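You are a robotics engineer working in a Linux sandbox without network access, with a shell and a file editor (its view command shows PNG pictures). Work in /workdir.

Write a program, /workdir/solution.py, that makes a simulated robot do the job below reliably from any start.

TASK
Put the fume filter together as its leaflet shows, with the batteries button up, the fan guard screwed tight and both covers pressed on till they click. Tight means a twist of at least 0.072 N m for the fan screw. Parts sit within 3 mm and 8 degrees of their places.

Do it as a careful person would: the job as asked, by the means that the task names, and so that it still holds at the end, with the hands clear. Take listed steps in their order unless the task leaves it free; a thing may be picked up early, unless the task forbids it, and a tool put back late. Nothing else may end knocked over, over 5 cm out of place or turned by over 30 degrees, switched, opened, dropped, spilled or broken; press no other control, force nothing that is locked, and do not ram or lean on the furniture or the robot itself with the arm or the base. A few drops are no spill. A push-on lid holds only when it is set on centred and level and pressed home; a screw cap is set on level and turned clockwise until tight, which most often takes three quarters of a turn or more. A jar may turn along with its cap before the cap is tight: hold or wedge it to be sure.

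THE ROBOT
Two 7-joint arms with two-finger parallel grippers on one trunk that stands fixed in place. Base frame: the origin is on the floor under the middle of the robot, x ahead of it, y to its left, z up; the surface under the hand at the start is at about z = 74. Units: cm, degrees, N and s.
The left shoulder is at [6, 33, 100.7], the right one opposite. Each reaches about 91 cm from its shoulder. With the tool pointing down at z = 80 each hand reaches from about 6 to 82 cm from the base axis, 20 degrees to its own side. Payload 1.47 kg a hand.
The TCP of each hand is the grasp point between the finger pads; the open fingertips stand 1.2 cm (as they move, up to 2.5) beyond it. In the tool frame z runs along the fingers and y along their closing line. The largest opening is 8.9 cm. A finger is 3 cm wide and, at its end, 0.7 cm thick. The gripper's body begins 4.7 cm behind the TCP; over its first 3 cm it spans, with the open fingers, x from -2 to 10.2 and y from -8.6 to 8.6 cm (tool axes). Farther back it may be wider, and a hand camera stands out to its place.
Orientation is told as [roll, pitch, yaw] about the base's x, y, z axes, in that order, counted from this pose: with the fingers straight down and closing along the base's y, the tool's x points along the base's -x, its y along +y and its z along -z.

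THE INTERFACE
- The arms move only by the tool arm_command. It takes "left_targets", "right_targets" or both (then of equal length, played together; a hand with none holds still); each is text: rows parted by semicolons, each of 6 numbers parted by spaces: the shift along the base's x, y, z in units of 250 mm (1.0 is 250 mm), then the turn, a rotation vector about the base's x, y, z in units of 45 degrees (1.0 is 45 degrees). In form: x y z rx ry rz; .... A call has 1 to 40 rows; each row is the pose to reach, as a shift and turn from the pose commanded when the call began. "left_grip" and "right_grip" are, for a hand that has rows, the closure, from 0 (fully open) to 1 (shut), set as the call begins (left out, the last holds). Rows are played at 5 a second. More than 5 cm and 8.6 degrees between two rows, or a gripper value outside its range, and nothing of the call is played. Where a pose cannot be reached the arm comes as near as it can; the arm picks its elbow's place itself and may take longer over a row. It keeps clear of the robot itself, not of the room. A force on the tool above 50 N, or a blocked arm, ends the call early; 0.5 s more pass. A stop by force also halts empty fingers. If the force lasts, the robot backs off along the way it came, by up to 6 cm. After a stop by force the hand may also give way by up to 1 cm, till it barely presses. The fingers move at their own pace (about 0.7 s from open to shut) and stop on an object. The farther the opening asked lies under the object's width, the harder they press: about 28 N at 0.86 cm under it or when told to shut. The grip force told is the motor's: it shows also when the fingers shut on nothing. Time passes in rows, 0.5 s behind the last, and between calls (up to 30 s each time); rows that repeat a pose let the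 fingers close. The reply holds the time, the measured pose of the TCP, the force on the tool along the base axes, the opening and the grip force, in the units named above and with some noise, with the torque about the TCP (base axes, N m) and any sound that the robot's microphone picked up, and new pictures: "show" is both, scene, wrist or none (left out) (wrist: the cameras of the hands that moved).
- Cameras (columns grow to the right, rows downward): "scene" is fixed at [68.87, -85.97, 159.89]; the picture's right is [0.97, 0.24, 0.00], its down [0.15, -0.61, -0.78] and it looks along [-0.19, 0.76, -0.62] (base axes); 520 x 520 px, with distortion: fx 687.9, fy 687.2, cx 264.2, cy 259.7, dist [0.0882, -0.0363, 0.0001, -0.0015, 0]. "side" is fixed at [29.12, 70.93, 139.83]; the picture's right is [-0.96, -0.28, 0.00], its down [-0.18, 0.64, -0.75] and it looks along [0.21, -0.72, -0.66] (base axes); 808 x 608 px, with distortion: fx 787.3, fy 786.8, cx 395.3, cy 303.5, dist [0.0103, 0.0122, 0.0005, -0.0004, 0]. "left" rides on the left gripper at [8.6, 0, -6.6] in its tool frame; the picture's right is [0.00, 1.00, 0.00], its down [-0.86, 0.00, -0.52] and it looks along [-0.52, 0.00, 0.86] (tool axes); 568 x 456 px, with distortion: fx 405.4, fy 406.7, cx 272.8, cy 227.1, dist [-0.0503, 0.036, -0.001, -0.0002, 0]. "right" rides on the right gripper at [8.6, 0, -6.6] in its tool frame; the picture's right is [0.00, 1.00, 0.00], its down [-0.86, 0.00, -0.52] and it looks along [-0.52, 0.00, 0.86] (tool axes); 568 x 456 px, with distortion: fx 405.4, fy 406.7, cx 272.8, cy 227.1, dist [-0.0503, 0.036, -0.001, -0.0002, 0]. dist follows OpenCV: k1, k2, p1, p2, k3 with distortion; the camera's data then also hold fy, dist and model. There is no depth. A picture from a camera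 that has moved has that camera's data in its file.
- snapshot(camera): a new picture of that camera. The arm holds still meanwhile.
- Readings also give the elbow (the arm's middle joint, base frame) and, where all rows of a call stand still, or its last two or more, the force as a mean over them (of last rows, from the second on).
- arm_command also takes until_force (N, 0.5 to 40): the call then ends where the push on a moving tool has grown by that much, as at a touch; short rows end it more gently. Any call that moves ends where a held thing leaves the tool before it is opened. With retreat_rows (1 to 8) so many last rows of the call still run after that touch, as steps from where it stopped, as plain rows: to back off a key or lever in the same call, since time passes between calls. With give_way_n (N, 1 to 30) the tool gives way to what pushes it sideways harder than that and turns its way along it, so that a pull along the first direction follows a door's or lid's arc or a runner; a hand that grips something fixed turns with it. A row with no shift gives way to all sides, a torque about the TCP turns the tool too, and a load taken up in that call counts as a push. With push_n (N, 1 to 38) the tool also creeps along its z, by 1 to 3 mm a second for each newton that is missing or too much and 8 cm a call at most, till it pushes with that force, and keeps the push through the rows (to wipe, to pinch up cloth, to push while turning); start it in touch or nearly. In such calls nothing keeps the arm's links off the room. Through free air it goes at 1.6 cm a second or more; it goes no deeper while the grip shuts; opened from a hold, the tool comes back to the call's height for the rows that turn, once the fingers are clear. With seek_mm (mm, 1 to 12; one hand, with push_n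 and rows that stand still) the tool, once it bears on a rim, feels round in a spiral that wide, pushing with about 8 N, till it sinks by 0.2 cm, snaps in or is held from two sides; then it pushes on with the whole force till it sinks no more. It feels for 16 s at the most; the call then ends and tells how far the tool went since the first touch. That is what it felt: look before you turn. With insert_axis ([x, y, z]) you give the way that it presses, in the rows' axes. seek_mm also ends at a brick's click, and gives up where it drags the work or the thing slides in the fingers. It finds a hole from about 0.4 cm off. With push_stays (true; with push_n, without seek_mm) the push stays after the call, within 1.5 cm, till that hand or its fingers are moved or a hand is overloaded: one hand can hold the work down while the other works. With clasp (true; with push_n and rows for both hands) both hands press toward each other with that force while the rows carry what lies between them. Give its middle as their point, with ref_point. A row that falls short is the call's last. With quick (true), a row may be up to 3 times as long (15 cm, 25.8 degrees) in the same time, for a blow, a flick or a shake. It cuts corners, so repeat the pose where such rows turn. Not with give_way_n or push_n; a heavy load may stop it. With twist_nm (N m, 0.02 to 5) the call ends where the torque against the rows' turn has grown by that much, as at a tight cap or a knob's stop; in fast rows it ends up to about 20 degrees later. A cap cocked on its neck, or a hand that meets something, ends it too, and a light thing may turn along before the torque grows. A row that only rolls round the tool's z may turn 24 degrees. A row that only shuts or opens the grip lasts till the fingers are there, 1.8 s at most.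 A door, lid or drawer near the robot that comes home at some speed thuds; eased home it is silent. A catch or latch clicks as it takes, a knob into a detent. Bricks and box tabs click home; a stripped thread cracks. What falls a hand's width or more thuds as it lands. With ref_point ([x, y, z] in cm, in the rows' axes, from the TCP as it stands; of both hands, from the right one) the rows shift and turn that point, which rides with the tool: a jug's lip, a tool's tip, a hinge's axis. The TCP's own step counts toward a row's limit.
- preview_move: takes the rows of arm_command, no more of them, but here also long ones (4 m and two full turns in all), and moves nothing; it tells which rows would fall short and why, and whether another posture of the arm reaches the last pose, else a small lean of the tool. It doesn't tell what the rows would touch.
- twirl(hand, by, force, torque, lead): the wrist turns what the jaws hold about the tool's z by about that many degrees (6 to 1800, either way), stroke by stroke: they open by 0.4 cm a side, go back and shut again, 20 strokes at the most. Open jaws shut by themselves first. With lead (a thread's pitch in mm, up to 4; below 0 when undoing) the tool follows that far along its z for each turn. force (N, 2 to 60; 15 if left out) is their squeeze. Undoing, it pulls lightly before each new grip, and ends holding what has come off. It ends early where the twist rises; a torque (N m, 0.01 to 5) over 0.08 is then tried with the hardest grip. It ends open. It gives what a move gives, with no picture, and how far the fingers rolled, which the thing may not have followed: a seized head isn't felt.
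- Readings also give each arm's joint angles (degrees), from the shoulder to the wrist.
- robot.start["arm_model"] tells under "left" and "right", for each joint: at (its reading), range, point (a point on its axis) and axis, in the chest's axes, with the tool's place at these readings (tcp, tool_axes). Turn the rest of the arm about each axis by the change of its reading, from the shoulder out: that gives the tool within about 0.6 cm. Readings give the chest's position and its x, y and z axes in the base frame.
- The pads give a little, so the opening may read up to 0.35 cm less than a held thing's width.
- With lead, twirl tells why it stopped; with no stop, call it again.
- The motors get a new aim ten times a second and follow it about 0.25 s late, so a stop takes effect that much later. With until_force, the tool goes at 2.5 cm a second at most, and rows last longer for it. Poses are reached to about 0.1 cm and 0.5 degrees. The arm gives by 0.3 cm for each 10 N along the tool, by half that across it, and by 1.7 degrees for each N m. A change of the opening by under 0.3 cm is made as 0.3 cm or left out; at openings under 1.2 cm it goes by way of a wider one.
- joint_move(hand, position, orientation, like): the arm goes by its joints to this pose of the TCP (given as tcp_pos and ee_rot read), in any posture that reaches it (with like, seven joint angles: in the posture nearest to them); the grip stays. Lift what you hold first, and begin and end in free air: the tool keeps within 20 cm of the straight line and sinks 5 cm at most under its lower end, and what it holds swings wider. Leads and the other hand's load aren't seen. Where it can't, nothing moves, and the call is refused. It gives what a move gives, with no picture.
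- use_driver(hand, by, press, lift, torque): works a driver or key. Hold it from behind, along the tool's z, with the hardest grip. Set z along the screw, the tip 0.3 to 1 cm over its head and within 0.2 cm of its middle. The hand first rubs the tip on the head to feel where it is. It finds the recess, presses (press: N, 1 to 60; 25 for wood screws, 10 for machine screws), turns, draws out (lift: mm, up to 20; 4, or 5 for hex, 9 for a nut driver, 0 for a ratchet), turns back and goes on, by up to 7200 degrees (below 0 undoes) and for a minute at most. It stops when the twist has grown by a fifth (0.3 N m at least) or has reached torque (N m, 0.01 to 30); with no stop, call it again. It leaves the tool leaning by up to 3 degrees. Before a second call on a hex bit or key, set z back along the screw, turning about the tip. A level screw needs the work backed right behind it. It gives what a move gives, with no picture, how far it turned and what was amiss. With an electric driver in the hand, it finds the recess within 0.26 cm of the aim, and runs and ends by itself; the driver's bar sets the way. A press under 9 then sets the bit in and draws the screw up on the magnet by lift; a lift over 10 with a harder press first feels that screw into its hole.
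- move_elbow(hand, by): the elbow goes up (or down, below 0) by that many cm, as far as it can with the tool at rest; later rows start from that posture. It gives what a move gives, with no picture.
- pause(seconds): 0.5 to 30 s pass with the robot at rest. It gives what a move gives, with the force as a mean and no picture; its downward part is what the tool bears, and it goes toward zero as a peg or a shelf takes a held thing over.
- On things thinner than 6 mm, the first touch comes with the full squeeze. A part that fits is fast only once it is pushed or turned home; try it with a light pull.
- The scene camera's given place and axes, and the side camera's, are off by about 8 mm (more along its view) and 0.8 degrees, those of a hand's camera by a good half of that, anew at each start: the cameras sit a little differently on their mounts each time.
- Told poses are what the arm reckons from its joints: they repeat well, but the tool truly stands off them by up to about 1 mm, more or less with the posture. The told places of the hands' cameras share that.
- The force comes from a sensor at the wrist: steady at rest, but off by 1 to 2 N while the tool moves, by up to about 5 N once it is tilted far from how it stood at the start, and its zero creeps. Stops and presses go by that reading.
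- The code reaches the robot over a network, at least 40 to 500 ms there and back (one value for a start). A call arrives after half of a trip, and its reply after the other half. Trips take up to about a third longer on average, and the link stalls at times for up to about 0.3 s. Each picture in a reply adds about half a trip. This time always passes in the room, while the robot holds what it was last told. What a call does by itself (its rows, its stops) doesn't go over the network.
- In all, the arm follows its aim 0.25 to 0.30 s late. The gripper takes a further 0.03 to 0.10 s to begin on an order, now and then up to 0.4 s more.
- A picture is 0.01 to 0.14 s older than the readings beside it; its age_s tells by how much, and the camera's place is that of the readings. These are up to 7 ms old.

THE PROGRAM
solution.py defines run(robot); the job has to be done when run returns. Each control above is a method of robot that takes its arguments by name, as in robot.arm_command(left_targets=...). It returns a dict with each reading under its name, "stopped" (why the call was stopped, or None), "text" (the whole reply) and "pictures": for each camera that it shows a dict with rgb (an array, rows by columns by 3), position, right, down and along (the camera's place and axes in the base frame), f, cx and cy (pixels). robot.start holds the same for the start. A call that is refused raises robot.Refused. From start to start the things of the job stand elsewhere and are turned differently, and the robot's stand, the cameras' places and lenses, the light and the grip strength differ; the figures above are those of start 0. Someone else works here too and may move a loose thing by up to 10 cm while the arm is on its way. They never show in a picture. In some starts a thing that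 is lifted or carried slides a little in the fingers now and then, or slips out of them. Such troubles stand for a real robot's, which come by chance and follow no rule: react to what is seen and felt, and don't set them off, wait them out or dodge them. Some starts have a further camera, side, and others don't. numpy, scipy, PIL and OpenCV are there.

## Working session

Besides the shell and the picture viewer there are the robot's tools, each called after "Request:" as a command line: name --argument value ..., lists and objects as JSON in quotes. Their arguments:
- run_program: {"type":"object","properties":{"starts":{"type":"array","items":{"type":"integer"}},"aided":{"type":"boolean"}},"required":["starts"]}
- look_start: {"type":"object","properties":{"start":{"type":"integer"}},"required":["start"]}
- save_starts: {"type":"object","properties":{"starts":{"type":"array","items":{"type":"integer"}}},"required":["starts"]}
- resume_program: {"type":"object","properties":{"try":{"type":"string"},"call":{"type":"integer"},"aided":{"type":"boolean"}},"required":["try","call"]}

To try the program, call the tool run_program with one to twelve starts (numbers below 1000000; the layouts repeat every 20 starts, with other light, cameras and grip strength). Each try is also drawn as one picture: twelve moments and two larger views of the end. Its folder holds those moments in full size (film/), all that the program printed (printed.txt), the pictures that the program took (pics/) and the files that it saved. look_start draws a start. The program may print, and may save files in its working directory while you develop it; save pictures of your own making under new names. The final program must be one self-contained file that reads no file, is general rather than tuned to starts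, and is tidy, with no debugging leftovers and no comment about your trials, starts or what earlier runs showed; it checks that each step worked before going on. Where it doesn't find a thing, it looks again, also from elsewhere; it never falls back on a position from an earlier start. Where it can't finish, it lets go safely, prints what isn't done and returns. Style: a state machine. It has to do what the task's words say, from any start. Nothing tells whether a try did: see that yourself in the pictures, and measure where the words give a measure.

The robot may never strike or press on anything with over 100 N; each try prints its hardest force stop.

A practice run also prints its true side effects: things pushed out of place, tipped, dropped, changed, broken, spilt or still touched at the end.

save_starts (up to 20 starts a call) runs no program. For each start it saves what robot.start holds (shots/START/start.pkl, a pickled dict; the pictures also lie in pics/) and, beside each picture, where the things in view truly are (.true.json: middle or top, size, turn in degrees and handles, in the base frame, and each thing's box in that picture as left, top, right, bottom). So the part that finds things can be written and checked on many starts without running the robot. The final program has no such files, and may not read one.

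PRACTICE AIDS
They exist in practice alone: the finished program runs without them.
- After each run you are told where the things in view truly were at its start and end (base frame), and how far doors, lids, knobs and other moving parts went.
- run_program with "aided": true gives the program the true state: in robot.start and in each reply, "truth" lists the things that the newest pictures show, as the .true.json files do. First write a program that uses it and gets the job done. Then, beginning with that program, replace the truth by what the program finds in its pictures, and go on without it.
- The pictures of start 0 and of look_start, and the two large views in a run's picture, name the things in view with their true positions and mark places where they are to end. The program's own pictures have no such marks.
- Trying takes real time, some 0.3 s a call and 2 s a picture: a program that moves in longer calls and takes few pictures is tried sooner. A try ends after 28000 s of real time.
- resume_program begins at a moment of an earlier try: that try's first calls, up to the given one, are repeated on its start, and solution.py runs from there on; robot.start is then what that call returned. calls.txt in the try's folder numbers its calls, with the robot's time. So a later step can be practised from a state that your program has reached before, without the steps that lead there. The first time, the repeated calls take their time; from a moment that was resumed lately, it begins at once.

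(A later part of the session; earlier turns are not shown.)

```bash
cd /workdir; ls; wc -l src/*; cat src/head.py src/a_geometry.py src/b_robot_model.py
```

```text
bak
pics
runs
shots
solution.py
src
start0
tmp
  150 src/a_geometry.py
  102 src/b_robot_model.py
  337 src/c_vision.py
  181 src/d_things.py
  115 src/e_calibration.py
  322 src/f_search.py
  222 src/g_planning.py
   96 src/h_arm.py
   10 src/head.py
 1535 total
import functools
import itertools
import math
from dataclasses import dataclass, field

import cv2
import numpy as np
from scipy import ndimage
from scipy.spatial.transform import Rotation

# --------------------------------------------------------------------------- geometry
# A pose is a 4 x 4 matrix. Lengths are in cm, angles in degrees.

X, Y, Z = np.eye(3)


def unit(v):
    v = np.asarray(v, float)
    return v / np.maximum(np.linalg.norm(v, axis=-1, keepdims=True), 1e-12)


def shift(x=0.0, y=0.0, z=0.0):
    pose = np.eye(4)
    pose[:3, 3] = x, y, z
    return pose


def turn(axis, degrees):
    pose = np.eye(4)
    pose[:3, :3] = cv2.Rodrigues(unit(axis) * math.radians(degrees))[0]
    return pose


def nudge(step):
    """The pose of six numbers: a shift and a rotation vector."""
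    pose = shift(*step[:3])
    pose[:3, :3] = cv2.Rodrigues(np.radians(step[3:]))[0]
    return pose


def rotation_vector(matrix):
    return Rotation.from_matrix(matrix[:3, :3]).as_rotvec(degrees=True)


def inverse(pose):
    back = np.eye(4)
    back[:3, :3] = pose[:3, :3].T
    back[:3, 3] = -pose[:3, :3].T @ pose[:3, 3]
    return back


def place(pose, points):
    return np.asarray(points, float) @ pose[:3, :3].T + pose[:3, 3]


def placed_at(pose, point):
    """The same orientation at another point."""
    moved = pose.copy()
    moved[:3, 3] = point
    return moved


def raised(pose, height):
    return shift(z=height) @ pose


def frame(z_axis, y_hint, origin=(0, 0, 0)):
    z_axis = unit(z_axis)
    x_axis = unit(np.cross(y_hint, z_axis))
    pose = shift(*origin)
    pose[:3, :3] = np.column_stack([x_axis, np.cross(z_axis, x_axis), z_axis])
    return pose


def angle_between(a, b):
    return math.degrees(math.acos(np.clip(np.dot(unit(a), unit(b)), -1.0, 1.0)))


def distance(pose_a, pose_b):
    return float(np.linalg.norm(pose_a[:3, 3] - pose_b[:3, 3]))


def compass(count):
    """Level unit vectors, evenly spread."""
    angles = np.linspace(0, 2 * np.pi, count, endpoint=False)
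    return np.c_[np.cos(angles), np.sin(angles), np.zeros(count)]


DOWN = turn(Y, 180)  # the tool at roll, pitch and yaw zero
CUBE = np.array(list(itertools.product((-1.0, 1.0), repeat=3)))


class Boxes:
    """Oriented boxes: middles (n, 3), axes (n, 3, 3) as columns, half sizes (n, 3)."""

    def __init__(self, middles=(), axes=(), halves=()):
        self.middles = np.reshape(middles, (-1, 3)).astype(float)
        self.axes = np.reshape(axes, (-1, 3, 3)).astype(float)
        self.halves = np.reshape(halves, (-1, 3)).astype(float)

    @classmethod
    def spanning(cls, *spans):
        """Boxes along the axes, each given as (x0, x1, y0, y1, z0, z1)."""
        ends = np.reshape(spans, (-1, 3, 2))
        return cls(ends.mean(2), [np.eye(3)] * len(ends), np.abs(np.diff(ends)) / 2)

    @classmethod
    def bar(cls, start, end, half_width, half_depth, side=X):
        """A box from one point to another, half_depth thick toward side."""
        axes = frame(np.subtract(end, start), side)[:3, :3]
        length = np.linalg.norm(np.subtract(end, start))
        return cls(np.add(start, end) / 2, axes, (half_width, half_depth, length / 2))

    @classmethod
    def rod(cls, radius, low, high):
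        """A six-sided prism round the z axis."""
        slab = cls.spanning((-radius, radius, -0.5 * radius, 0.5 * radius, low, high))
        return slab + slab.at(turn(Z, 60)) + slab.at(turn(Z, 120))

    def __add__(self, other):
        return Boxes(np.r_[self.middles, other.middles], np.r_[self.axes, other.axes],
                     np.r_[self.halves, other.halves])

    def at(self, pose):
        return Boxes(place(pose, self.middles), pose[:3, :3] @ self.axes, self.halves)

    def grown(self, margin):
        return Boxes(self.middles, self.axes, self.halves + margin)

    def corners(self):
        return self.middles[:, None] + (CUBE * self.halves[:, None]) @ self.axes.swapaxes(1, 2)

    def gap(self, other, far=3.0):
        """The least distance to the other boxes, up to far; below zero where they overlap."""
        apart = other.middles[None] - self.middles[:, None]
        spans = [np.abs(b.axes) @ b.halves[..., None] for b in (self, other)]
        near = (np.abs(apart) < spans[0][:, None, :, 0] + spans[1][None, :, :, 0] + far).all(2)
        mine, theirs = np.nonzero(near)
        if not len(mine):
            return far
        a, b = self.axes[mine].swapaxes(1, 2), other.axes[theirs].swapaxes(1, 2)
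        crossed = unit(np.cross(a[:, :, None], b[:, None]).reshape(-1, 9, 3) + 1e-9)
        tests = np.concatenate([a, b, crossed], 1)
        gaps = (np.abs(tests @ apart[mine, theirs][..., None])
                - np.abs(tests @ self.axes[mine]) @ self.halves[mine][..., None]
                - np.abs(tests @ other.axes[theirs]) @ other.halves[theirs][..., None])
        return min(far, float(gaps.max(1).min()))

    def hide(self, eye, points):
        """Which points lie behind or in one of the boxes, as seen from eye."""
        if not len(self.middles) or not len(points):
            return np.zeros(len(points), bool)
        origin = (eye - self.middles)[:, None] @ self.axes
        ray = (points - eye)[None] @ self.axes
        ray = np.where(np.abs(ray) < 1e-9, 1e-9, ray)
        one, two = (-self.halves[:, None] - origin) / ray, (self.halves[:, None] - origin) / ray
        enter, leave = np.minimum(one, two).max(2), np.maximum(one, two).min(2)
        return ((enter < leave) & (enter < 1) & (leave > 0)).any(0)


# --------------------------------------------------------------------------- the robot's shape

HANDS = ("right", "left")
SIDE = {"right": -1.0, "left": 1.0}
OPEN = 8.89
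LENS = frame((-0.5158, 0, 0.8567), (-0.8567, 0, -0.5158), (8.6, 0, -6.6))  # camera in the tool
UPPER_ARM, FOREARM, WRIST_OFFSET, WRIST_TO_TCP = (5.25, 29.3), (-7.75, 34.25), 7.6, 24.7
JOINT_RANGE = np.array([[-170, 170], [-110, 112], [-170, 170], [32, 170],
                        [-170, 170], [14, 165], [-168, 168]])
ARM_BASES = Boxes.spanning((-2, 14, 25, 41, 60, 108), (-2, 14, -41, -25, 60, 108), (-12, 14, -45, 45, 0, 75))


def fingertip(width):
    """How far the fingertips stand beyond the TCP at an opening."""
    return math.sqrt(5.5 ** 2 - (width / 2 - 0.9) ** 2) - 3.0


@functools.lru_cache(maxsize=256)
def finger_boxes(width):
    tip, inner = fingertip(width), width / 2
    boxes = Boxes()
    for side in (-1, 1):
        boxes += Boxes.spanning(
            (-1.55, 1.55, side * inner, side * (inner + 0.72), tip - 1.2, tip),
            (-1.6, 1.6, side * inner, side * (inner + 1.35), tip - 4.4, tip - 1.2))
    return boxes


@functools.lru_cache(maxsize=256)
def hand_boxes(width):
    """The fingers' links, the gripper's body and the camera, in the tool frame."""
    tip, inner = fingertip(width), width / 2
    boxes = Boxes()
    for side in (-1, 1):
        boxes += Boxes.bar((0, side * (inner + 0.7), tip - 3.9),
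                           (0, side * (inner + 3.0), tip - 6.6), 1.0, 1.6)
    return (boxes + Boxes.bar((3, 0, -12.8), (8.5, 0, -8.8), 0.7, 0.7, Y)
            + Boxes.spanning((-2.6, 2.6, -5.4, 5.4, -7.7, -4.7), (-3.8, 3.8, -5.4, 5.4, -19, -7.7),
                             (-6.1, -3.0, -2.5, 2.5, -12.3, -7.8))
            + Boxes.spanning((-1.5, 1.5, -1.3, 1.3, -3.0, 0.0)).at(LENS))


def posture(hand, tool):
    """Joint angles with the elbow up and the arm's joints in the room; None out of reach."""
    mirror = np.diag([1.0, -SIDE[hand], 1.0, 1.0])
    tool = mirror @ tool @ mirror
    shoulder, way = np.array([6.0, -33.0, 100.7]), tool[:3, 2]
    flange = tool[:3, 3] - WRIST_TO_TCP * way - shoulder
    upper, fore = math.hypot(*UPPER_ARM), math.hypot(*FOREARM)
    forearm = unit([flange[0], flange[1], -0.3 * np.linalg.norm(flange)])
    for _ in range(12):
        wrist = flange - WRIST_OFFSET * unit(forearm - forearm @ way * way)
        span = min(np.linalg.norm(wrist), upper + fore - 1e-6)
        bend = math.acos(max(-1.0, (span ** 2 - upper ** 2 - fore ** 2) / (2 * upper * fore)))
        swing = math.atan2(wrist[1], wrist[0])
        lean = (math.atan2(math.hypot(*wrist[:2]), wrist[2])
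                - math.atan2(fore * math.sin(bend), upper + fore * math.cos(bend)))
        pitch = lean + bend - math.atan2(*FOREARM)
        out = np.array([math.cos(swing), math.sin(swing), 0.0])
        forearm = unit(0.4 * forearm + math.sin(pitch) * out + math.cos(pitch) * Z)
    swing, pitch, lift = np.degrees([swing, pitch, lean - math.atan2(*UPPER_ARM)])
    rest = (turn(Y, -pitch) @ turn(Z, -swing) @ tool @ turn(Z, 180))[:3, :3]
    angles = np.r_[swing, lift, 0.0, pitch - lift, np.degrees(
        [math.atan2(rest[1, 2], rest[0, 2]), math.acos(min(1.0, rest[2, 2])),
         math.atan2(rest[2, 1], -rest[2, 0])])]
    if (angles < JOINT_RANGE[:, 0]).any() or (angles > JOINT_RANGE[:, 1]).any():
        return None
    elbow = upper * (math.sin(lean) * out + math.cos(lean) * Z)
    return angles, place(mirror, shoulder + np.array([elbow, wrist, flange]))


def arm_boxes(joints, tool):
    """Forearm and wrist, from the elbow, the wrist's middle and the last joint."""
    elbow, wrist, flange = joints
    across = np.cross(flange - wrist, tool[:3, 2])
    return (Boxes.bar(elbow, wrist, 5.5, 5.5, across)
            + Boxes.bar(wrist - 4.5 * unit(flange - wrist), flange, 4.8, 7.0, across)
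            + Boxes.bar(flange - 4 * tool[:3, 2], flange + 7 * tool[:3, 2], 4.2, 4.2, across))


def forward(hand, angles):
    """The tool's pose and the arm's joints, as posture gives them, at these joint angles."""
    mirror = np.diag([1.0, -SIDE[hand], 1.0, 1.0])
    elbow = (shift(6, -33, 100.7) @ turn(Z, angles[0]) @ turn(Y, angles[1]) @ turn(Z, angles[2])
             @ shift(UPPER_ARM[0], 0, UPPER_ARM[1]) @ turn(Y, angles[3]))
    wrist = elbow @ shift(FOREARM[0], 0, FOREARM[1]) @ turn(Z, angles[4]) @ turn(Y, angles[5])
    flange = wrist @ shift(x=-WRIST_OFFSET)
    tool = flange @ turn(Z, angles[6] + 180) @ shift(z=WRIST_TO_TCP)
    return mirror @ tool @ mirror, place(mirror, [p[:3, 3] for p in (elbow, wrist, flange)])


def facing(hand, yaw, pitch=0.0):
    """The tool pointing down, turned inward by yaw; at a pitch of 31 its camera looks down."""
    return turn(Z, SIDE[hand] * yaw) @ turn(Y, pitch) @ DOWN


def aimed_at(attitude, point, away):
    """The tool's pose, in this attitude, whose camera sees a point from so far away."""
    camera = placed_at(attitude, (0, 0, 0)) @ LENS
    return placed_at(attitude, point - away * camera[:3, 2] - camera[:3, 3])
```

```bash
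cd /workdir; cat src/c_vision.py src/d_things.py
```

```text
# --------------------------------------------------------------------------- pictures and edges

@dataclass
class Mount:
    """How a hand's camera, fingers and base stand off their told poses, and the camera's cast."""
    camera: np.ndarray = field(default_factory=lambda: np.eye(4))
    tool: np.ndarray = field(default_factory=lambda: np.eye(4))
    base: np.ndarray = field(default_factory=lambda: np.eye(4))
    white: np.ndarray = field(default_factory=lambda: np.zeros(2))


def ramp(values, none, full):
    return np.clip((values - none) / (full - none), 0, 1)


class View:
    """One picture of a hand camera, with where it was taken."""

    def __init__(self, picture, width, mount):
        self.width, self.mount, self.shades = width, mount, None
        self.rgb = picture["rgb"].astype(np.float32)
        self.soft = cv2.GaussianBlur(self.rgb, (0, 0), 1.0)
        self.told = frame(picture["along"], picture["down"], picture["position"])
        self.focal = np.array([picture["f"], picture.get("fy", picture["f"])])
        self.centre = np.array([picture["cx"], picture["cy"]])
        self.dist = np.array(picture.get("dist", np.zeros(5)), float)
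        self.size = np.array(self.rgb.shape[1::-1])

    @property
    def pose(self):
        return self.mount.base @ self.told @ self.mount.camera

    @property
    def tool(self):
        return self.mount.base @ self.told @ inverse(LENS) @ self.mount.tool

    @property
    def eye(self):
        return self.pose[:3, 3]

    def project(self, points, camera=None):
        local = place(inverse(self.pose if camera is None else camera), points)
        flat = np.clip(local[..., :2] / np.maximum(local[..., 2:], 0.5), -1.5, 1.5)
        x, y = flat[..., 0], flat[..., 1]
        k1, k2, p1, p2, k3 = self.dist
        r2 = x * x + y * y
        radial = 1 + r2 * (k1 + r2 * (k2 + r2 * k3))
        bent = np.stack([x * radial + 2 * p1 * x * y + p2 * (r2 + 2 * x * x),
                         y * radial + 2 * p2 * x * y + p1 * (r2 + 2 * y * y)], -1)
        return bent * self.focal + self.centre

    def rays(self, pixels):
        matrix = np.array([[self.focal[0], 0, self.centre[0]],
                           [0, self.focal[1], self.centre[1]], [0, 0, 1]])
        flat = cv2.undistortPoints(np.reshape(pixels, (-1, 1, 2)).astype(float), matrix, self.dist)
        return unit(np.c_[flat[:, 0], np.ones(len(flat))]) @ self.pose[:3, :3].T

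    def on_level(self, pixels, height):
        """Where the pixels' rays meet a level plane."""
        rays = self.rays(pixels)
        return self.eye + rays * (height - self.eye[2]) / np.minimum(rays[:, 2:], -0.05)

    def sample(self, pixels, image=None):
        pixels = pixels.astype(np.float32)
        return cv2.remap(self.rgb if image is None else image, pixels[..., 0], pixels[..., 1],
                         cv2.INTER_LINEAR, borderMode=cv2.BORDER_REPLICATE)

    def inside(self, pixels, border=4):
        return ((pixels > border) & (pixels < self.size - 1 - border)).all(-1)

    def fingers(self, margin=0.2):
        inner, tip = self.width / 2, fingertip(self.width)
        links = Boxes.spanning(*((-1.6, 1.6, side * inner, side * (inner + 2), tip - 6, tip - 3.5)
                                 for side in (-1, 1)))
        return (finger_boxes(self.width) + links).grown(margin).at(self.tool)

    def outline(self, boxes):
        """A mask of the pixels that the boxes cover."""
        mask = np.zeros(self.rgb.shape[:2], np.uint8)
        for corners in self.project(boxes.corners()):
            cv2.fillConvexPoly(mask, cv2.convexHull(np.round(corners).astype(np.int32)), 1)
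        return mask

    def free(self):
        """A mask of the pixels that the hand's own fingers leave free."""
        return 1 - self.outline(self.fingers())

    @property
    def tint(self):
        """How much greener and how much bluer than red each pixel is."""
        logs = np.log(self.soft + 4)
        return logs[..., 1:] - logs[..., :1]

    def slopes(self):
        """For each of eight directions, how clearly the picture changes along it, from -1 to 1."""
        logs = np.log(self.soft + 20)
        across, down = (cv2.Sobel(logs, -1, dx, 1 - dx, scale=0.125) for dx in (1, 0))
        steep = np.array([np.sqrt(((x * across + y * down) ** 2).mean(2))
                          for x, y, _ in compass(16)[:8].astype(np.float32)])
        steep *= (steep / (steep.max(0) + 1e-6)) ** 6
        clear = np.array([cv2.GaussianBlur(layer / (layer + 0.02), (0, 0), 1.2) for layer in steep])
        return (clear - 0.6 * clear.mean(0)).astype(np.float16)

    def ground(self):
        """The rays of every fourth pixel, as a picture."""
        columns, rows = np.meshgrid(*(np.arange(1.5, end, 4) for end in self.size))
        return self.rays(np.stack([columns, rows], -1)).reshape(*rows.shape, 3)

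    def covered(self, boxes):
        """A coarse mask of the pixels that boxes cover, however far these reach out of the picture."""
        hidden = boxes.hide(self.eye, self.eye + 200 * self.ground.reshape(-1, 3))
        return cv2.resize(hidden.reshape(self.ground.shape[:2]).astype(np.float32), self.size) > 0.5


class Edges:
    """Points on edges: each with the edge's way, the normals of the two faces that meet
    there, and the way to its darker side (zero where either side may be darker).
    Between the facets of a round wall an edge shows only as part of the outline."""

    def __init__(self, rows=()):
        self.rows = np.reshape(rows, (-1, 5, 3)).astype(float)
        self.points, self.ways, self.first, self.second, self.dark = self.rows.swapaxes(0, 1)

    def __add__(self, other):
        return Edges(np.r_[self.rows, other.rows])

    def at(self, pose):
        rows = self.rows @ pose[:3, :3].T
        rows[:, 0] += pose[:3, 3]
        return Edges(rows)

    def facing(self, eye):
        """Which of the edges the body itself leaves in sight."""
        sight = unit(eye - self.points)
        first, second = (self.first * sight).sum(1), (self.second * sight).sum(1)
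        bend = 1 - (self.first * self.second).sum(1)
        shown = np.where((bend > 1e-6) & (bend < 0.2), first * second < 0, np.maximum(first, second) > 0.08)
        return shown & (np.abs((self.ways * sight).sum(1)) < 0.97)

    @classmethod
    def line(cls, start, end, first, second, dark=(0, 0, 0), spacing=0.25):
        way = np.subtract(end, start)
        length = np.linalg.norm(way)
        inset = min(0.15 / length, 0.3)
        steps = np.linspace(inset, 1 - inset, max(2, round(length / spacing)))
        return cls([(start + step * way, way / length, first, second, dark) for step in steps])

    @classmethod
    def ring(cls, middle, radius, dark=0.0, normal=Z, rim=False):
        """A level circle; dark is 1 where its inside is darker, -1 where its outside is."""
        return cls([(middle + radius * out, np.cross(Z, out), normal, out if rim else normal,
                     -dark * out) for out in compass(max(14, round(radius * 25)))])

    @classmethod
    def wall(cls, radius, low, high, dark=0.0, spacing=0.25):
        """A round wall about the z axis, dark as for a ring."""
        outs, edges = compass(36), cls()
        for one, two in zip(outs, np.roll(outs, 1, 0)):
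            out = unit(one + two)
            edges += cls.line(radius * out + low * Z, radius * out + high * Z, one, two,
                              -dark * out, spacing)
        return edges

    @classmethod
    def cylinder(cls, radius, low, high, spacing=0.25):
        return (cls.wall(radius, low, high, spacing=spacing) + cls.ring(high * Z, radius, rim=True)
                + cls.ring(low * Z, radius, normal=-Z, rim=True))

    @classmethod
    def skin(cls, loops, borders):
        """A smooth body through loops of points, which run anticlockwise and from below.
        borders gives the darker side for the loops at which its colour changes."""
        along, upward = np.roll(loops, -1, 1) - loops, np.diff(loops, axis=0)
        faces, none = unit(np.cross(along[:-1] + along[1:], upward)), np.zeros_like(upward)
        middles, along = loops + along / 2, unit(along)
        hoops = np.stack([middles[1:-1], along[1:-1], faces[1:], faces[:-1], none[1:]], 2)
        edges = (cls(np.stack([loops[:-1] + upward / 2, unit(upward), faces, np.roll(faces, 1, 1), none], 2))
                 + cls(hoops[(faces[1:] * faces[:-1]).sum(2) < 0.9995]))
        for k, dark in borders.items():
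            edges += cls(np.stack([middles[k], along[k], faces[k], faces[k], dark * upward[k]], 1))
        return edges

    @classmethod
    def rectangle(cls, middle, length, width, dark=0.0, normal=Z):
        """A level rectangle, dark as for a ring."""
        edges = cls()
        for out, along, reach, half in ((X, Y, length / 2, width / 2), (Y, X, width / 2, length / 2)):
            for side in (-1, 1):
                centre = middle + side * reach * out
                edges += cls.line(centre - half * along, centre + half * along,
                                  normal, normal, -dark * side * out)
        return edges

    @classmethod
    def box(cls, size):
        half, edges = np.diag(size) / 2, cls()
        for axis in range(3):
            for one, two in itertools.product((-1, 1), repeat=2):
                a, b = one * half[axis - 1], two * half[axis - 2]
                edges += cls.line(a + b - half[axis], a + b + half[axis], unit(a), unit(b))
        return edges


def box_skin(size, spacing=0.55):
    """Patches of a box's surface: their middles, and normals as long as their areas."""
    patches = []
    for axis, side in itertools.product(range(3), (-1, 1)):
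        counts = [1 if k == axis else max(2, round(size[k] / spacing)) for k in range(3)]
        steps = [[side / 2] if k == axis else (np.arange(n) + 0.5) / n - 0.5 for k, n in enumerate(counts)]
        normal = side * np.eye(3)[axis] * np.prod(size) / size[axis] / np.prod(counts)
        patches += [(np.multiply(step, size), normal) for step in itertools.product(*steps)]
    return np.array(patches)


def round_skin(radius, low, high, spacing=0.45, ends=True):
    """Patches of a cylinder about the z axis, as box_skin gives them."""
    count, outs = max(2, round((high - low) / spacing)), compass(12)
    patches = [(radius * out + z * Z, out * math.pi * radius * (high - low) / (6 * count))
               for z in low + (np.arange(count) + 0.5) * (high - low) / count for out in outs]
    return np.array(patches + [(0.7 * radius * out + z * Z, side * Z * math.pi * radius ** 2 / 6)
                               for z, side in ((low, -1), (high, 1)) for out in outs[::2] if ends])


@dataclass
class Marks:
    """Edge points of a model and where they were found in one view."""
    view: View
    points: np.ndarray
    pixels: np.ndarray
    normals: np.ndarray
    weights: np.ndarray

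    def errors(self, pose, camera=None):
        """How far the model's points lie off the edges found, in pixels."""
        off = self.view.project(place(pose, self.points), camera) - self.pixels
        return (off * self.normals).sum(1)

    def support(self, pose, tolerance=0.9):
        """How many of the model's points have an edge right there."""
        return float(self.weights @ (np.abs(self.errors(pose)) < tolerance))


def edge_strength(slope, darker):
    """The strength of colour slopes; zero where they darken toward the wrong side."""
    return np.sqrt((slope ** 2).mean(-1)) * (slope.sum(-1) * darker[:, None] <= 0)


def best_slide(view, pixels, normals, darker, slide):
    """The shift of up to slide pixels that lays the whole model best on the picture's edges."""
    steps = np.linspace(-slide, slide, 2 * math.ceil(slide / 1.5) + 1)
    shifts = np.stack(np.meshgrid(steps, steps), -1).reshape(-1, 2)
    some = slice(None, None, 1 + len(pixels) // 160)
    spots, normals = pixels[some, None] + shifts, normals[some, None]
    slope = (view.sample(spots + 1.2 * normals, view.soft)
             - view.sample(spots - 1.2 * normals, view.soft)) / 2.4
    strength = edge_strength(slope, darker[some])
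    merit = (strength / (strength + 3)).mean(0) * (1 - 0.04 * (shifts ** 2).sum(1) / slide ** 2)
    return shifts[merit.argmax()]


def find_marks(view, edges, pose, reach, screens, slide=0):
    """Looks across each visible edge of a model, up to reach pixels, for the picture's edge."""
    seen = edges.at(pose)
    pixels = view.project(seen.points)
    keep = seen.facing(view.eye) & view.inside(pixels)
    keep[keep] = ~screens.hide(view.eye, seen.points[keep])
    if not keep.any():
        return Marks(view, np.zeros((0, 3)), np.zeros((0, 2)), np.zeros((0, 2)), np.zeros(0))
    points, pixels = seen.points[keep], pixels[keep]
    ways = unit(view.project(points + 0.01 * seen.ways[keep]) - pixels)
    normals = ways[:, ::-1] * (1, -1)
    darker = np.sign(((view.project(points + 0.01 * seen.dark[keep]) - pixels) * normals).sum(1))
    if slide:
        pixels = pixels + best_slide(view, pixels, normals, darker, slide)
    steps = np.arange(-reach - 3, reach + 3.01, 0.5)
    across = pixels[:, None] + steps[None, :, None] * normals[:, None]
    profile = sum(view.sample(across + beside * ways[:, None]) for beside in (-2, -0.7, 0.7, 2)) / 4
    strength = edge_strength(2 * ndimage.gaussian_filter1d(profile, 1.6, axis=1, order=1), darker)
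    peaks = (strength >= np.roll(strength, 1, 1)) & (strength > np.roll(strength, -1, 1))
    merit = np.sqrt(strength) * np.exp(-0.8 * (steps / reach) ** 2) * peaks * (np.abs(steps) <= reach)
    best, each = np.clip(merit.argmax(1), 1, len(steps) - 2), np.arange(len(points))
    before, top, after = (strength[each, best + k] for k in (-1, 0, 1))
    offset = steps[best] + 0.25 * np.clip((after - before) / (2 * top - before - after + 1e-6), -1, 1)
    weights = np.clip((top - 0.6) / 2.5, 0, 1) * (merit[each, best] > 0)
    return Marks(view, edges.points[keep], pixels + offset[:, None] * normals, normals, weights)


def robust_solve(errors_of, weights, spreads, scale, prior=None, rounds=3):
    """Gauss-Newton for small steps that make the errors (pixels) least, with outliers
    beyond about scale left out. Each step is drawn to -prior as if known to its spread."""
    spreads = np.asarray(spreads, float)
    prior = np.zeros(len(spreads)) if prior is None else prior
    errors = errors_of(np.zeros(len(spreads)))
    slopes = np.column_stack([(errors_of(1e-3 * way) - errors) / 1e-3 for way in np.eye(len(spreads))])
    step = np.zeros(len(spreads))
    for _ in range(rounds):
        trust = weights / (1 + ((errors + slopes @ step) / scale) ** 2) ** 2
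        step = np.linalg.solve(slopes.T * trust @ slopes + np.diag(spreads ** -2.0),
                               -slopes.T * trust @ errors - prior / spreads ** 2)
    return step


FAR = ((5, 25), (4, 8), (3, 0), (3, 0), (2, 0), (2, 0))  # rounds of a fit: reach and slide
NEAR = ((4, 7), (4, 0), (3, 0), (2, 0))


@dataclass
class Fit:
    pose: np.ndarray
    marks: list

    @property
    def count(self):
        return sum(len(marks.points) for marks in self.marks)

    @property
    def share(self):
        """The share of the model's visible edges that the pictures bear out."""
        return sum(marks.support(self.pose) for marks in self.marks) / max(self.count, 12)


def fit_pose(views, edges, guess, spreads, rounds, screens=Boxes(), pivot=None):
    """Moves a model from a guess till its edges lie on the pictures'. The guess is good to its
    spreads along and about the axes of pivot: by default the base's axes at the model's middle."""
    pivot = shift(*guess[:3, 3]) if pivot is None else pivot
    local, step = inverse(pivot) @ guess, np.zeros(6)
    for reach, slide in rounds:
        marks = [find_marks(view, edges, pivot @ nudge(step) @ local, reach, screens + view.fingers(), slide)
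                 for view in views]
        step = step + robust_solve(
            lambda more: np.concatenate([m.errors(pivot @ nudge(step + more) @ local) for m in marks]),
            np.concatenate([m.weights for m in marks]), spreads, 30 if slide else reach / 2.5, step)
    return Fit(pivot @ nudge(step) @ local, marks)

# --------------------------------------------------------------------------- the things
# The housing's frame lies in the middle of its deck, with x toward the fan.

DECK = 78.5            # where the search for the housing begins
BOARD_TOP, TABLE_TOP, COLLAR = -3.6, -4.5, 0.4
FAN_X, SCREW_Y, WELL_X, WELL_Y = 5.5, 2.7, -7.4, 1.2
SLOTS = ((-4.4, 1.08), (-2.5, 1.68), (-0.3, 1.68))
SLOT_LENGTH = 4.68


def housing_edges():
    edges = Edges.rectangle(np.zeros(3), 18.4, 8.0) + Edges.ring(FAN_X * X, 1.99, 1)
    for side in (-1, 1):
        edges += Edges.ring(np.array([FAN_X, side * SCREW_Y, 0]), 0.245, 1)
        edges += Edges.ring(np.array([WELL_X, side * WELL_Y, COLLAR]), 0.935, 1)
    for x, width in SLOTS:
        edges += Edges.rectangle(np.array([x, 0, COLLAR]), width, SLOT_LENGTH, 1)
    return edges


HOUSING_EDGES = housing_edges()
HOUSING_BOXES = Boxes.spanning((-9.2, 9.2, -4, 4, BOARD_TOP, 0), (-5.2, 1.0, -2.6, 2.6, 0, COLLAR),
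                               (-8.7, -6.1, -2.45, 2.45, 0, COLLAR),
                               (2.65, 8.35, -2, 2, 0, COLLAR), (4, 7, -3.75, 3.75, 0, COLLAR))
BOARD = (-33, 33, -22, 11)
BOARD_BOXES = Boxes.spanning((*BOARD, TABLE_TOP, BOARD_TOP))
BENCH_BOXES = BOARD_BOXES + Boxes.spanning((-80, 80, -60, 60, -12, TABLE_TOP))
BLOCK_BOXES = Boxes.spanning(  # the wooden blocks that are fixed to the board
    (-10.1, 10.1, -3.6, 3.6, BOARD_TOP, -2.9), (-8.8, 8.8, -4.9, 4.9, BOARD_TOP, -2.9),
    (13.6, 19.4, -9.7, -7.3, BOARD_TOP, -2.3), (25.3, 27.7, -10.7, -8.3, BOARD_TOP, -0.6),
    (-27.7, -27.05, -7.2, -4.8, BOARD_TOP, -2.5), (-25.95, -25.3, -7.2, -4.8, BOARD_TOP, -2.5))
LEAFLET_WIDTH, LEAFLET_LENGTH, LEAFLET_SLOPE = 42.0, 30.0, 62.0
LEAFLET_BOXES = Boxes.spanning((-LEAFLET_WIDTH / 2, LEAFLET_WIDTH / 2, 0, LEAFLET_LENGTH, -1.5, 0))


@dataclass(frozen=True)
class Grip:
    """A way to hold an upright part. The fingers close along its axis `across`; the tool leans
    by tilt and passes the kind's anchor by offset; the fingertips go so deep beyond the anchor."""
    across: int
    tilt: float
    offset: float
    least: float
    most: float
    cost: float = 0.0
    fits: bool = False  # good for fitting the part into the housing


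@dataclass(eq=False)
class Kind:
    name: str
    count: int
    size: tuple
    colours: tuple  # names of Shades, the most telling first
    edges: Edges
    skin: np.ndarray
    boxes: Boxes
    turns: list  # the rotations that leave it the same
    rests: list  # the rotations in which it stays on a level surface, the handiest first
    grips: list
    anchor: float = 0.0
    tell: Edges = Edges()  # the edges that tell its top from its foot
    trust: float = 0.15    # how much its colours count against its edges

    @property
    def is_round(self):
        return self.turns is ROUND

    def hull(self):
        """The points on which it may rest."""
        return self.edges.points[::1 + len(self.edges.points) // 250]

    def resting(self, rest):
        """Its pose over a level surface on which it rests in this rotation."""
        return raised(rest, -place(rest, self.edges.points)[:, 2].min())


UPRIGHT, FLAT, ON_EDGE, UPSIDE_DOWN = np.eye(4), turn(Y, 90), turn(X, 90), turn(X, 180)
ROUND = [turn(Z, yaw) for yaw in range(0, 360, 15)]
HALF_TURN = [UPRIGHT, turn(Z, 180)]
ANY_END = HALF_TURN + [UPSIDE_DOWN, turn(Y, 180)]


def block_grips(size, bite, fitting, across=(0, 1)):
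    """Grips of a block, at least bite deep; fitting gives the cost of each axis that may fit it."""
    least, most = bite - size[2] / 2, min(size[2] / 2, 2.4 - size[2] / 2)
    grips = [Grip(axis, 0, offset, least, most, fitting.get(axis, 0.5) + abs(offset), axis in fitting)
             for axis in across for offset in (0, 0.4, -0.4)]
    for axis, tilt, side in itertools.product(across, (20, 35, 45, 60, 90, 120, 135, 180), (1, -1)):
        lean = math.radians(tilt)
        reach = (abs(math.cos(lean)) * size[2] + math.sin(lean) * size[1 - axis]) / 2
        grips += [Grip(axis, side * tilt, offset, bite - reach, min(0.6, 3.4 - reach),
                       1 + tilt / 30 + abs(offset)) for offset in (0, 0.6, -0.6)]
    return grips


def block(name, count, size, colours, turns, bite, fitting, marks=Edges(), tell=Edges()):
    rests = [UPRIGHT, FLAT, ON_EDGE] + [UPSIDE_DOWN] * (turns is HALF_TURN)
    return Kind(name, count, size, colours, Edges.box(np.array(size) - 0.02) + marks, box_skin(size),
                Boxes(np.zeros(3), np.eye(3), np.array(size) / 2), turns, rests,
                block_grips(size, bite, fitting), tell=tell)


def cap(name, size, colours, bite, fitting, marks=Edges()):
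    hollow = Edges.rectangle(-size[2] / 2 * Z, size[0] - 0.45, size[1] - 0.45, 1, -Z)
    return block(name, 1, size, colours, HALF_TURN, bite, fitting, marks, hollow)


def opening_edges(top, *rings):
    """The openings in the top of the fan or its guard."""
    edges = Edges.ring(top * Z, 2.1, 1)
    for radius, dark in rings:
        edges += Edges.ring(top * Z, radius, dark)
    for side in (-1, 1):
        edges += Edges.ring(np.array([0, side * SCREW_Y, top]), 0.305, 1)
    return edges


BATTERY = Kind("battery", 2, (1.8, 1.8, 5.2), ("green",),
               Edges.cylinder(0.9, -2.57, 2.42) + Edges.ring(2.45 * Z, 0.69),
               round_skin(0.9, -2.6, 2.45, ends=False), Boxes.rod(0.9, -2.6, 2.6), ROUND,
               [UPRIGHT, FLAT, UPSIDE_DOWN], block_grips((1.8, 1.8, 5.2), 1.0, {1: 0}, (1,)),
               tell=Edges.ring(2.6 * Z, 0.28, rim=True) + Edges.wall(0.28, 2.45, 2.6))
FILTER = block("yellow filter", 1, (1.0, 4.6, 5.2), ("yellow",), ANY_END, 1.0, {0: 0, 1: 0.6})
FILTER.skin = FILTER.skin[(np.abs(FILTER.skin[:, 0, 1:]) > (1.9, 2.2)).any(1)]  # its frame alone is yellow
CARTRIDGE = block("carbon cartridge", 2, (1.6, 4.6, 5.2), ("dark",), ANY_END, 1.0, {1: 0})
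FAN = block("fan", 1, (5.0, 6.8, 1.4), ("orange", "dark"), HALF_TURN, 0.6, {0: 0, 1: 0.2}, opening_edges(0.7))
GUARD = cap("fan guard", (5.6, 7.4, 0.9), ("grille",), 0.45, {0: 0, 1: 0.2},
            opening_edges(0.45, (1.73, -1), (1.5, 1), (1.17, -1), (0.95, 1)))
GUARD.skin = round_skin(2.0, -0.45, 0.45)[-12:]  # the grille alone tells it from the table
BLUE_COVER = cap("blue cover", (6.7, 5.7, 2.4), ("blue",), 1.0, {1: 0})
GREEN_COVER = cap("green cover", (3.1, 5.4, 2.4), ("green",), 1.0, {1: 0})
HEAD, SCREW_TIP = 1.05, -1.3  # the middle of a screw's head and its tip, along the screw
SCREW = Kind("screw", 2, (0.9, 0.9, 2.6), ("shiny",),
             Edges.cylinder(0.45, 0.82, 1.28, 0.1) + Edges.wall(0.24, -1.2, 0.8, spacing=0.12)
             + Edges.ring(SCREW_TIP * Z, 0.16, normal=-Z, rim=True),
             np.r_[round_skin(0.45, 0.8, 1.3, 0.2), round_skin(0.24, SCREW_TIP, 0.8, 0.2, False)],
             Boxes.rod(0.45, 0.8, 1.3) + Boxes.rod(0.24, SCREW_TIP, 0.8), ROUND,
             [turn(Y, 84), UPSIDE_DOWN],
             [Grip(1, tilt, -1.17, 0.15, 0.3, abs(tilt - 30) / 20, True) for tilt in (24, 28, 33, 38)]
             + [Grip(1, side * tilt, side * offset, 0.1, 0.47, 1 + abs(tilt - 84) / 20 + abs(offset) / 4)
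                for tilt, offset in ((84, 0), (84, 0.8), (84, -0.8), (84, 1.25), (84, -1.25),
                                     (60, -1.1), (105, 1.1), (140, 1.17))
                for side in (1, -1)], HEAD, trust=0.3)


def handle_edges():
    """The driver's handle: square with round corners, black between a yellow collar and cap."""
    heights = np.array([-0.25, 0.05, 0.3, 0.77, 1.0, 1.25, 1.5, 1.8, 2.1, 2.4, 2.7, 3.0, 3.3, 3.6,
                        3.95, 4.25, 4.45, 4.6, 4.69, 4.74])
    radii = np.array([1.24, 1.34, 1.31, 1.25, 1.32, 1.41, 1.47, 1.54, 1.57, 1.59, 1.59, 1.59, 1.59, 1.6,
                      1.61, 1.53, 1.34, 1.07, 0.58, 0.02])
    outs = compass(36)
    outs = outs / (np.abs(outs) ** 2.8).sum(1, keepdims=True) ** (1 / 2.8) * (0.97, 1.03, 1)
    return Edges.skin(radii[:, None, None] * outs + heights[:, None, None] * Z, {3: 1, 14: -1})


DRIVER_TIP = -4.75
DRIVER = Kind("screwdriver", 1, (3.1, 3.3, 9.5), ("yellow", "dark"),
              handle_edges() + Edges.cylinder(0.25, DRIVER_TIP + 0.4, -0.3),
              np.r_[round_skin(1.6, 1.3, 4.6, 0.6), round_skin(1.3, -0.25, 1.3, 0.6, False)],
              Boxes.rod(1.7, 1.4, 4.75) + Boxes.rod(1.35, -0.3, 1.4) + Boxes.rod(0.3, DRIVER_TIP, -0.3),
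              HALF_TURN, [turn(Y, 88), turn(X, 88)],
              [Grip(axis, tilt, 0, 1.0 - abs(tilt) / 60, 2.2 - abs(tilt) / 40, abs(tilt) / 20, True)
               for axis in (0, 1) for tilt in (0, 30, -30, 45, -45, 60, -60)], 2.9)
KINDS = (DRIVER, FAN, BLUE_COVER, GREEN_COVER, GUARD, BATTERY, CARTRIDGE, FILTER, SCREW)  # as searched for
STAND = shift(26.5, -9.5, BOARD_TOP - DRIVER_TIP)


@dataclass(eq=False)
class Part:
    kind: Kind
    pose: np.ndarray
    fitted: bool = False

    @property
    def boxes(self):
        return self.kind.boxes.at(self.pose)
```

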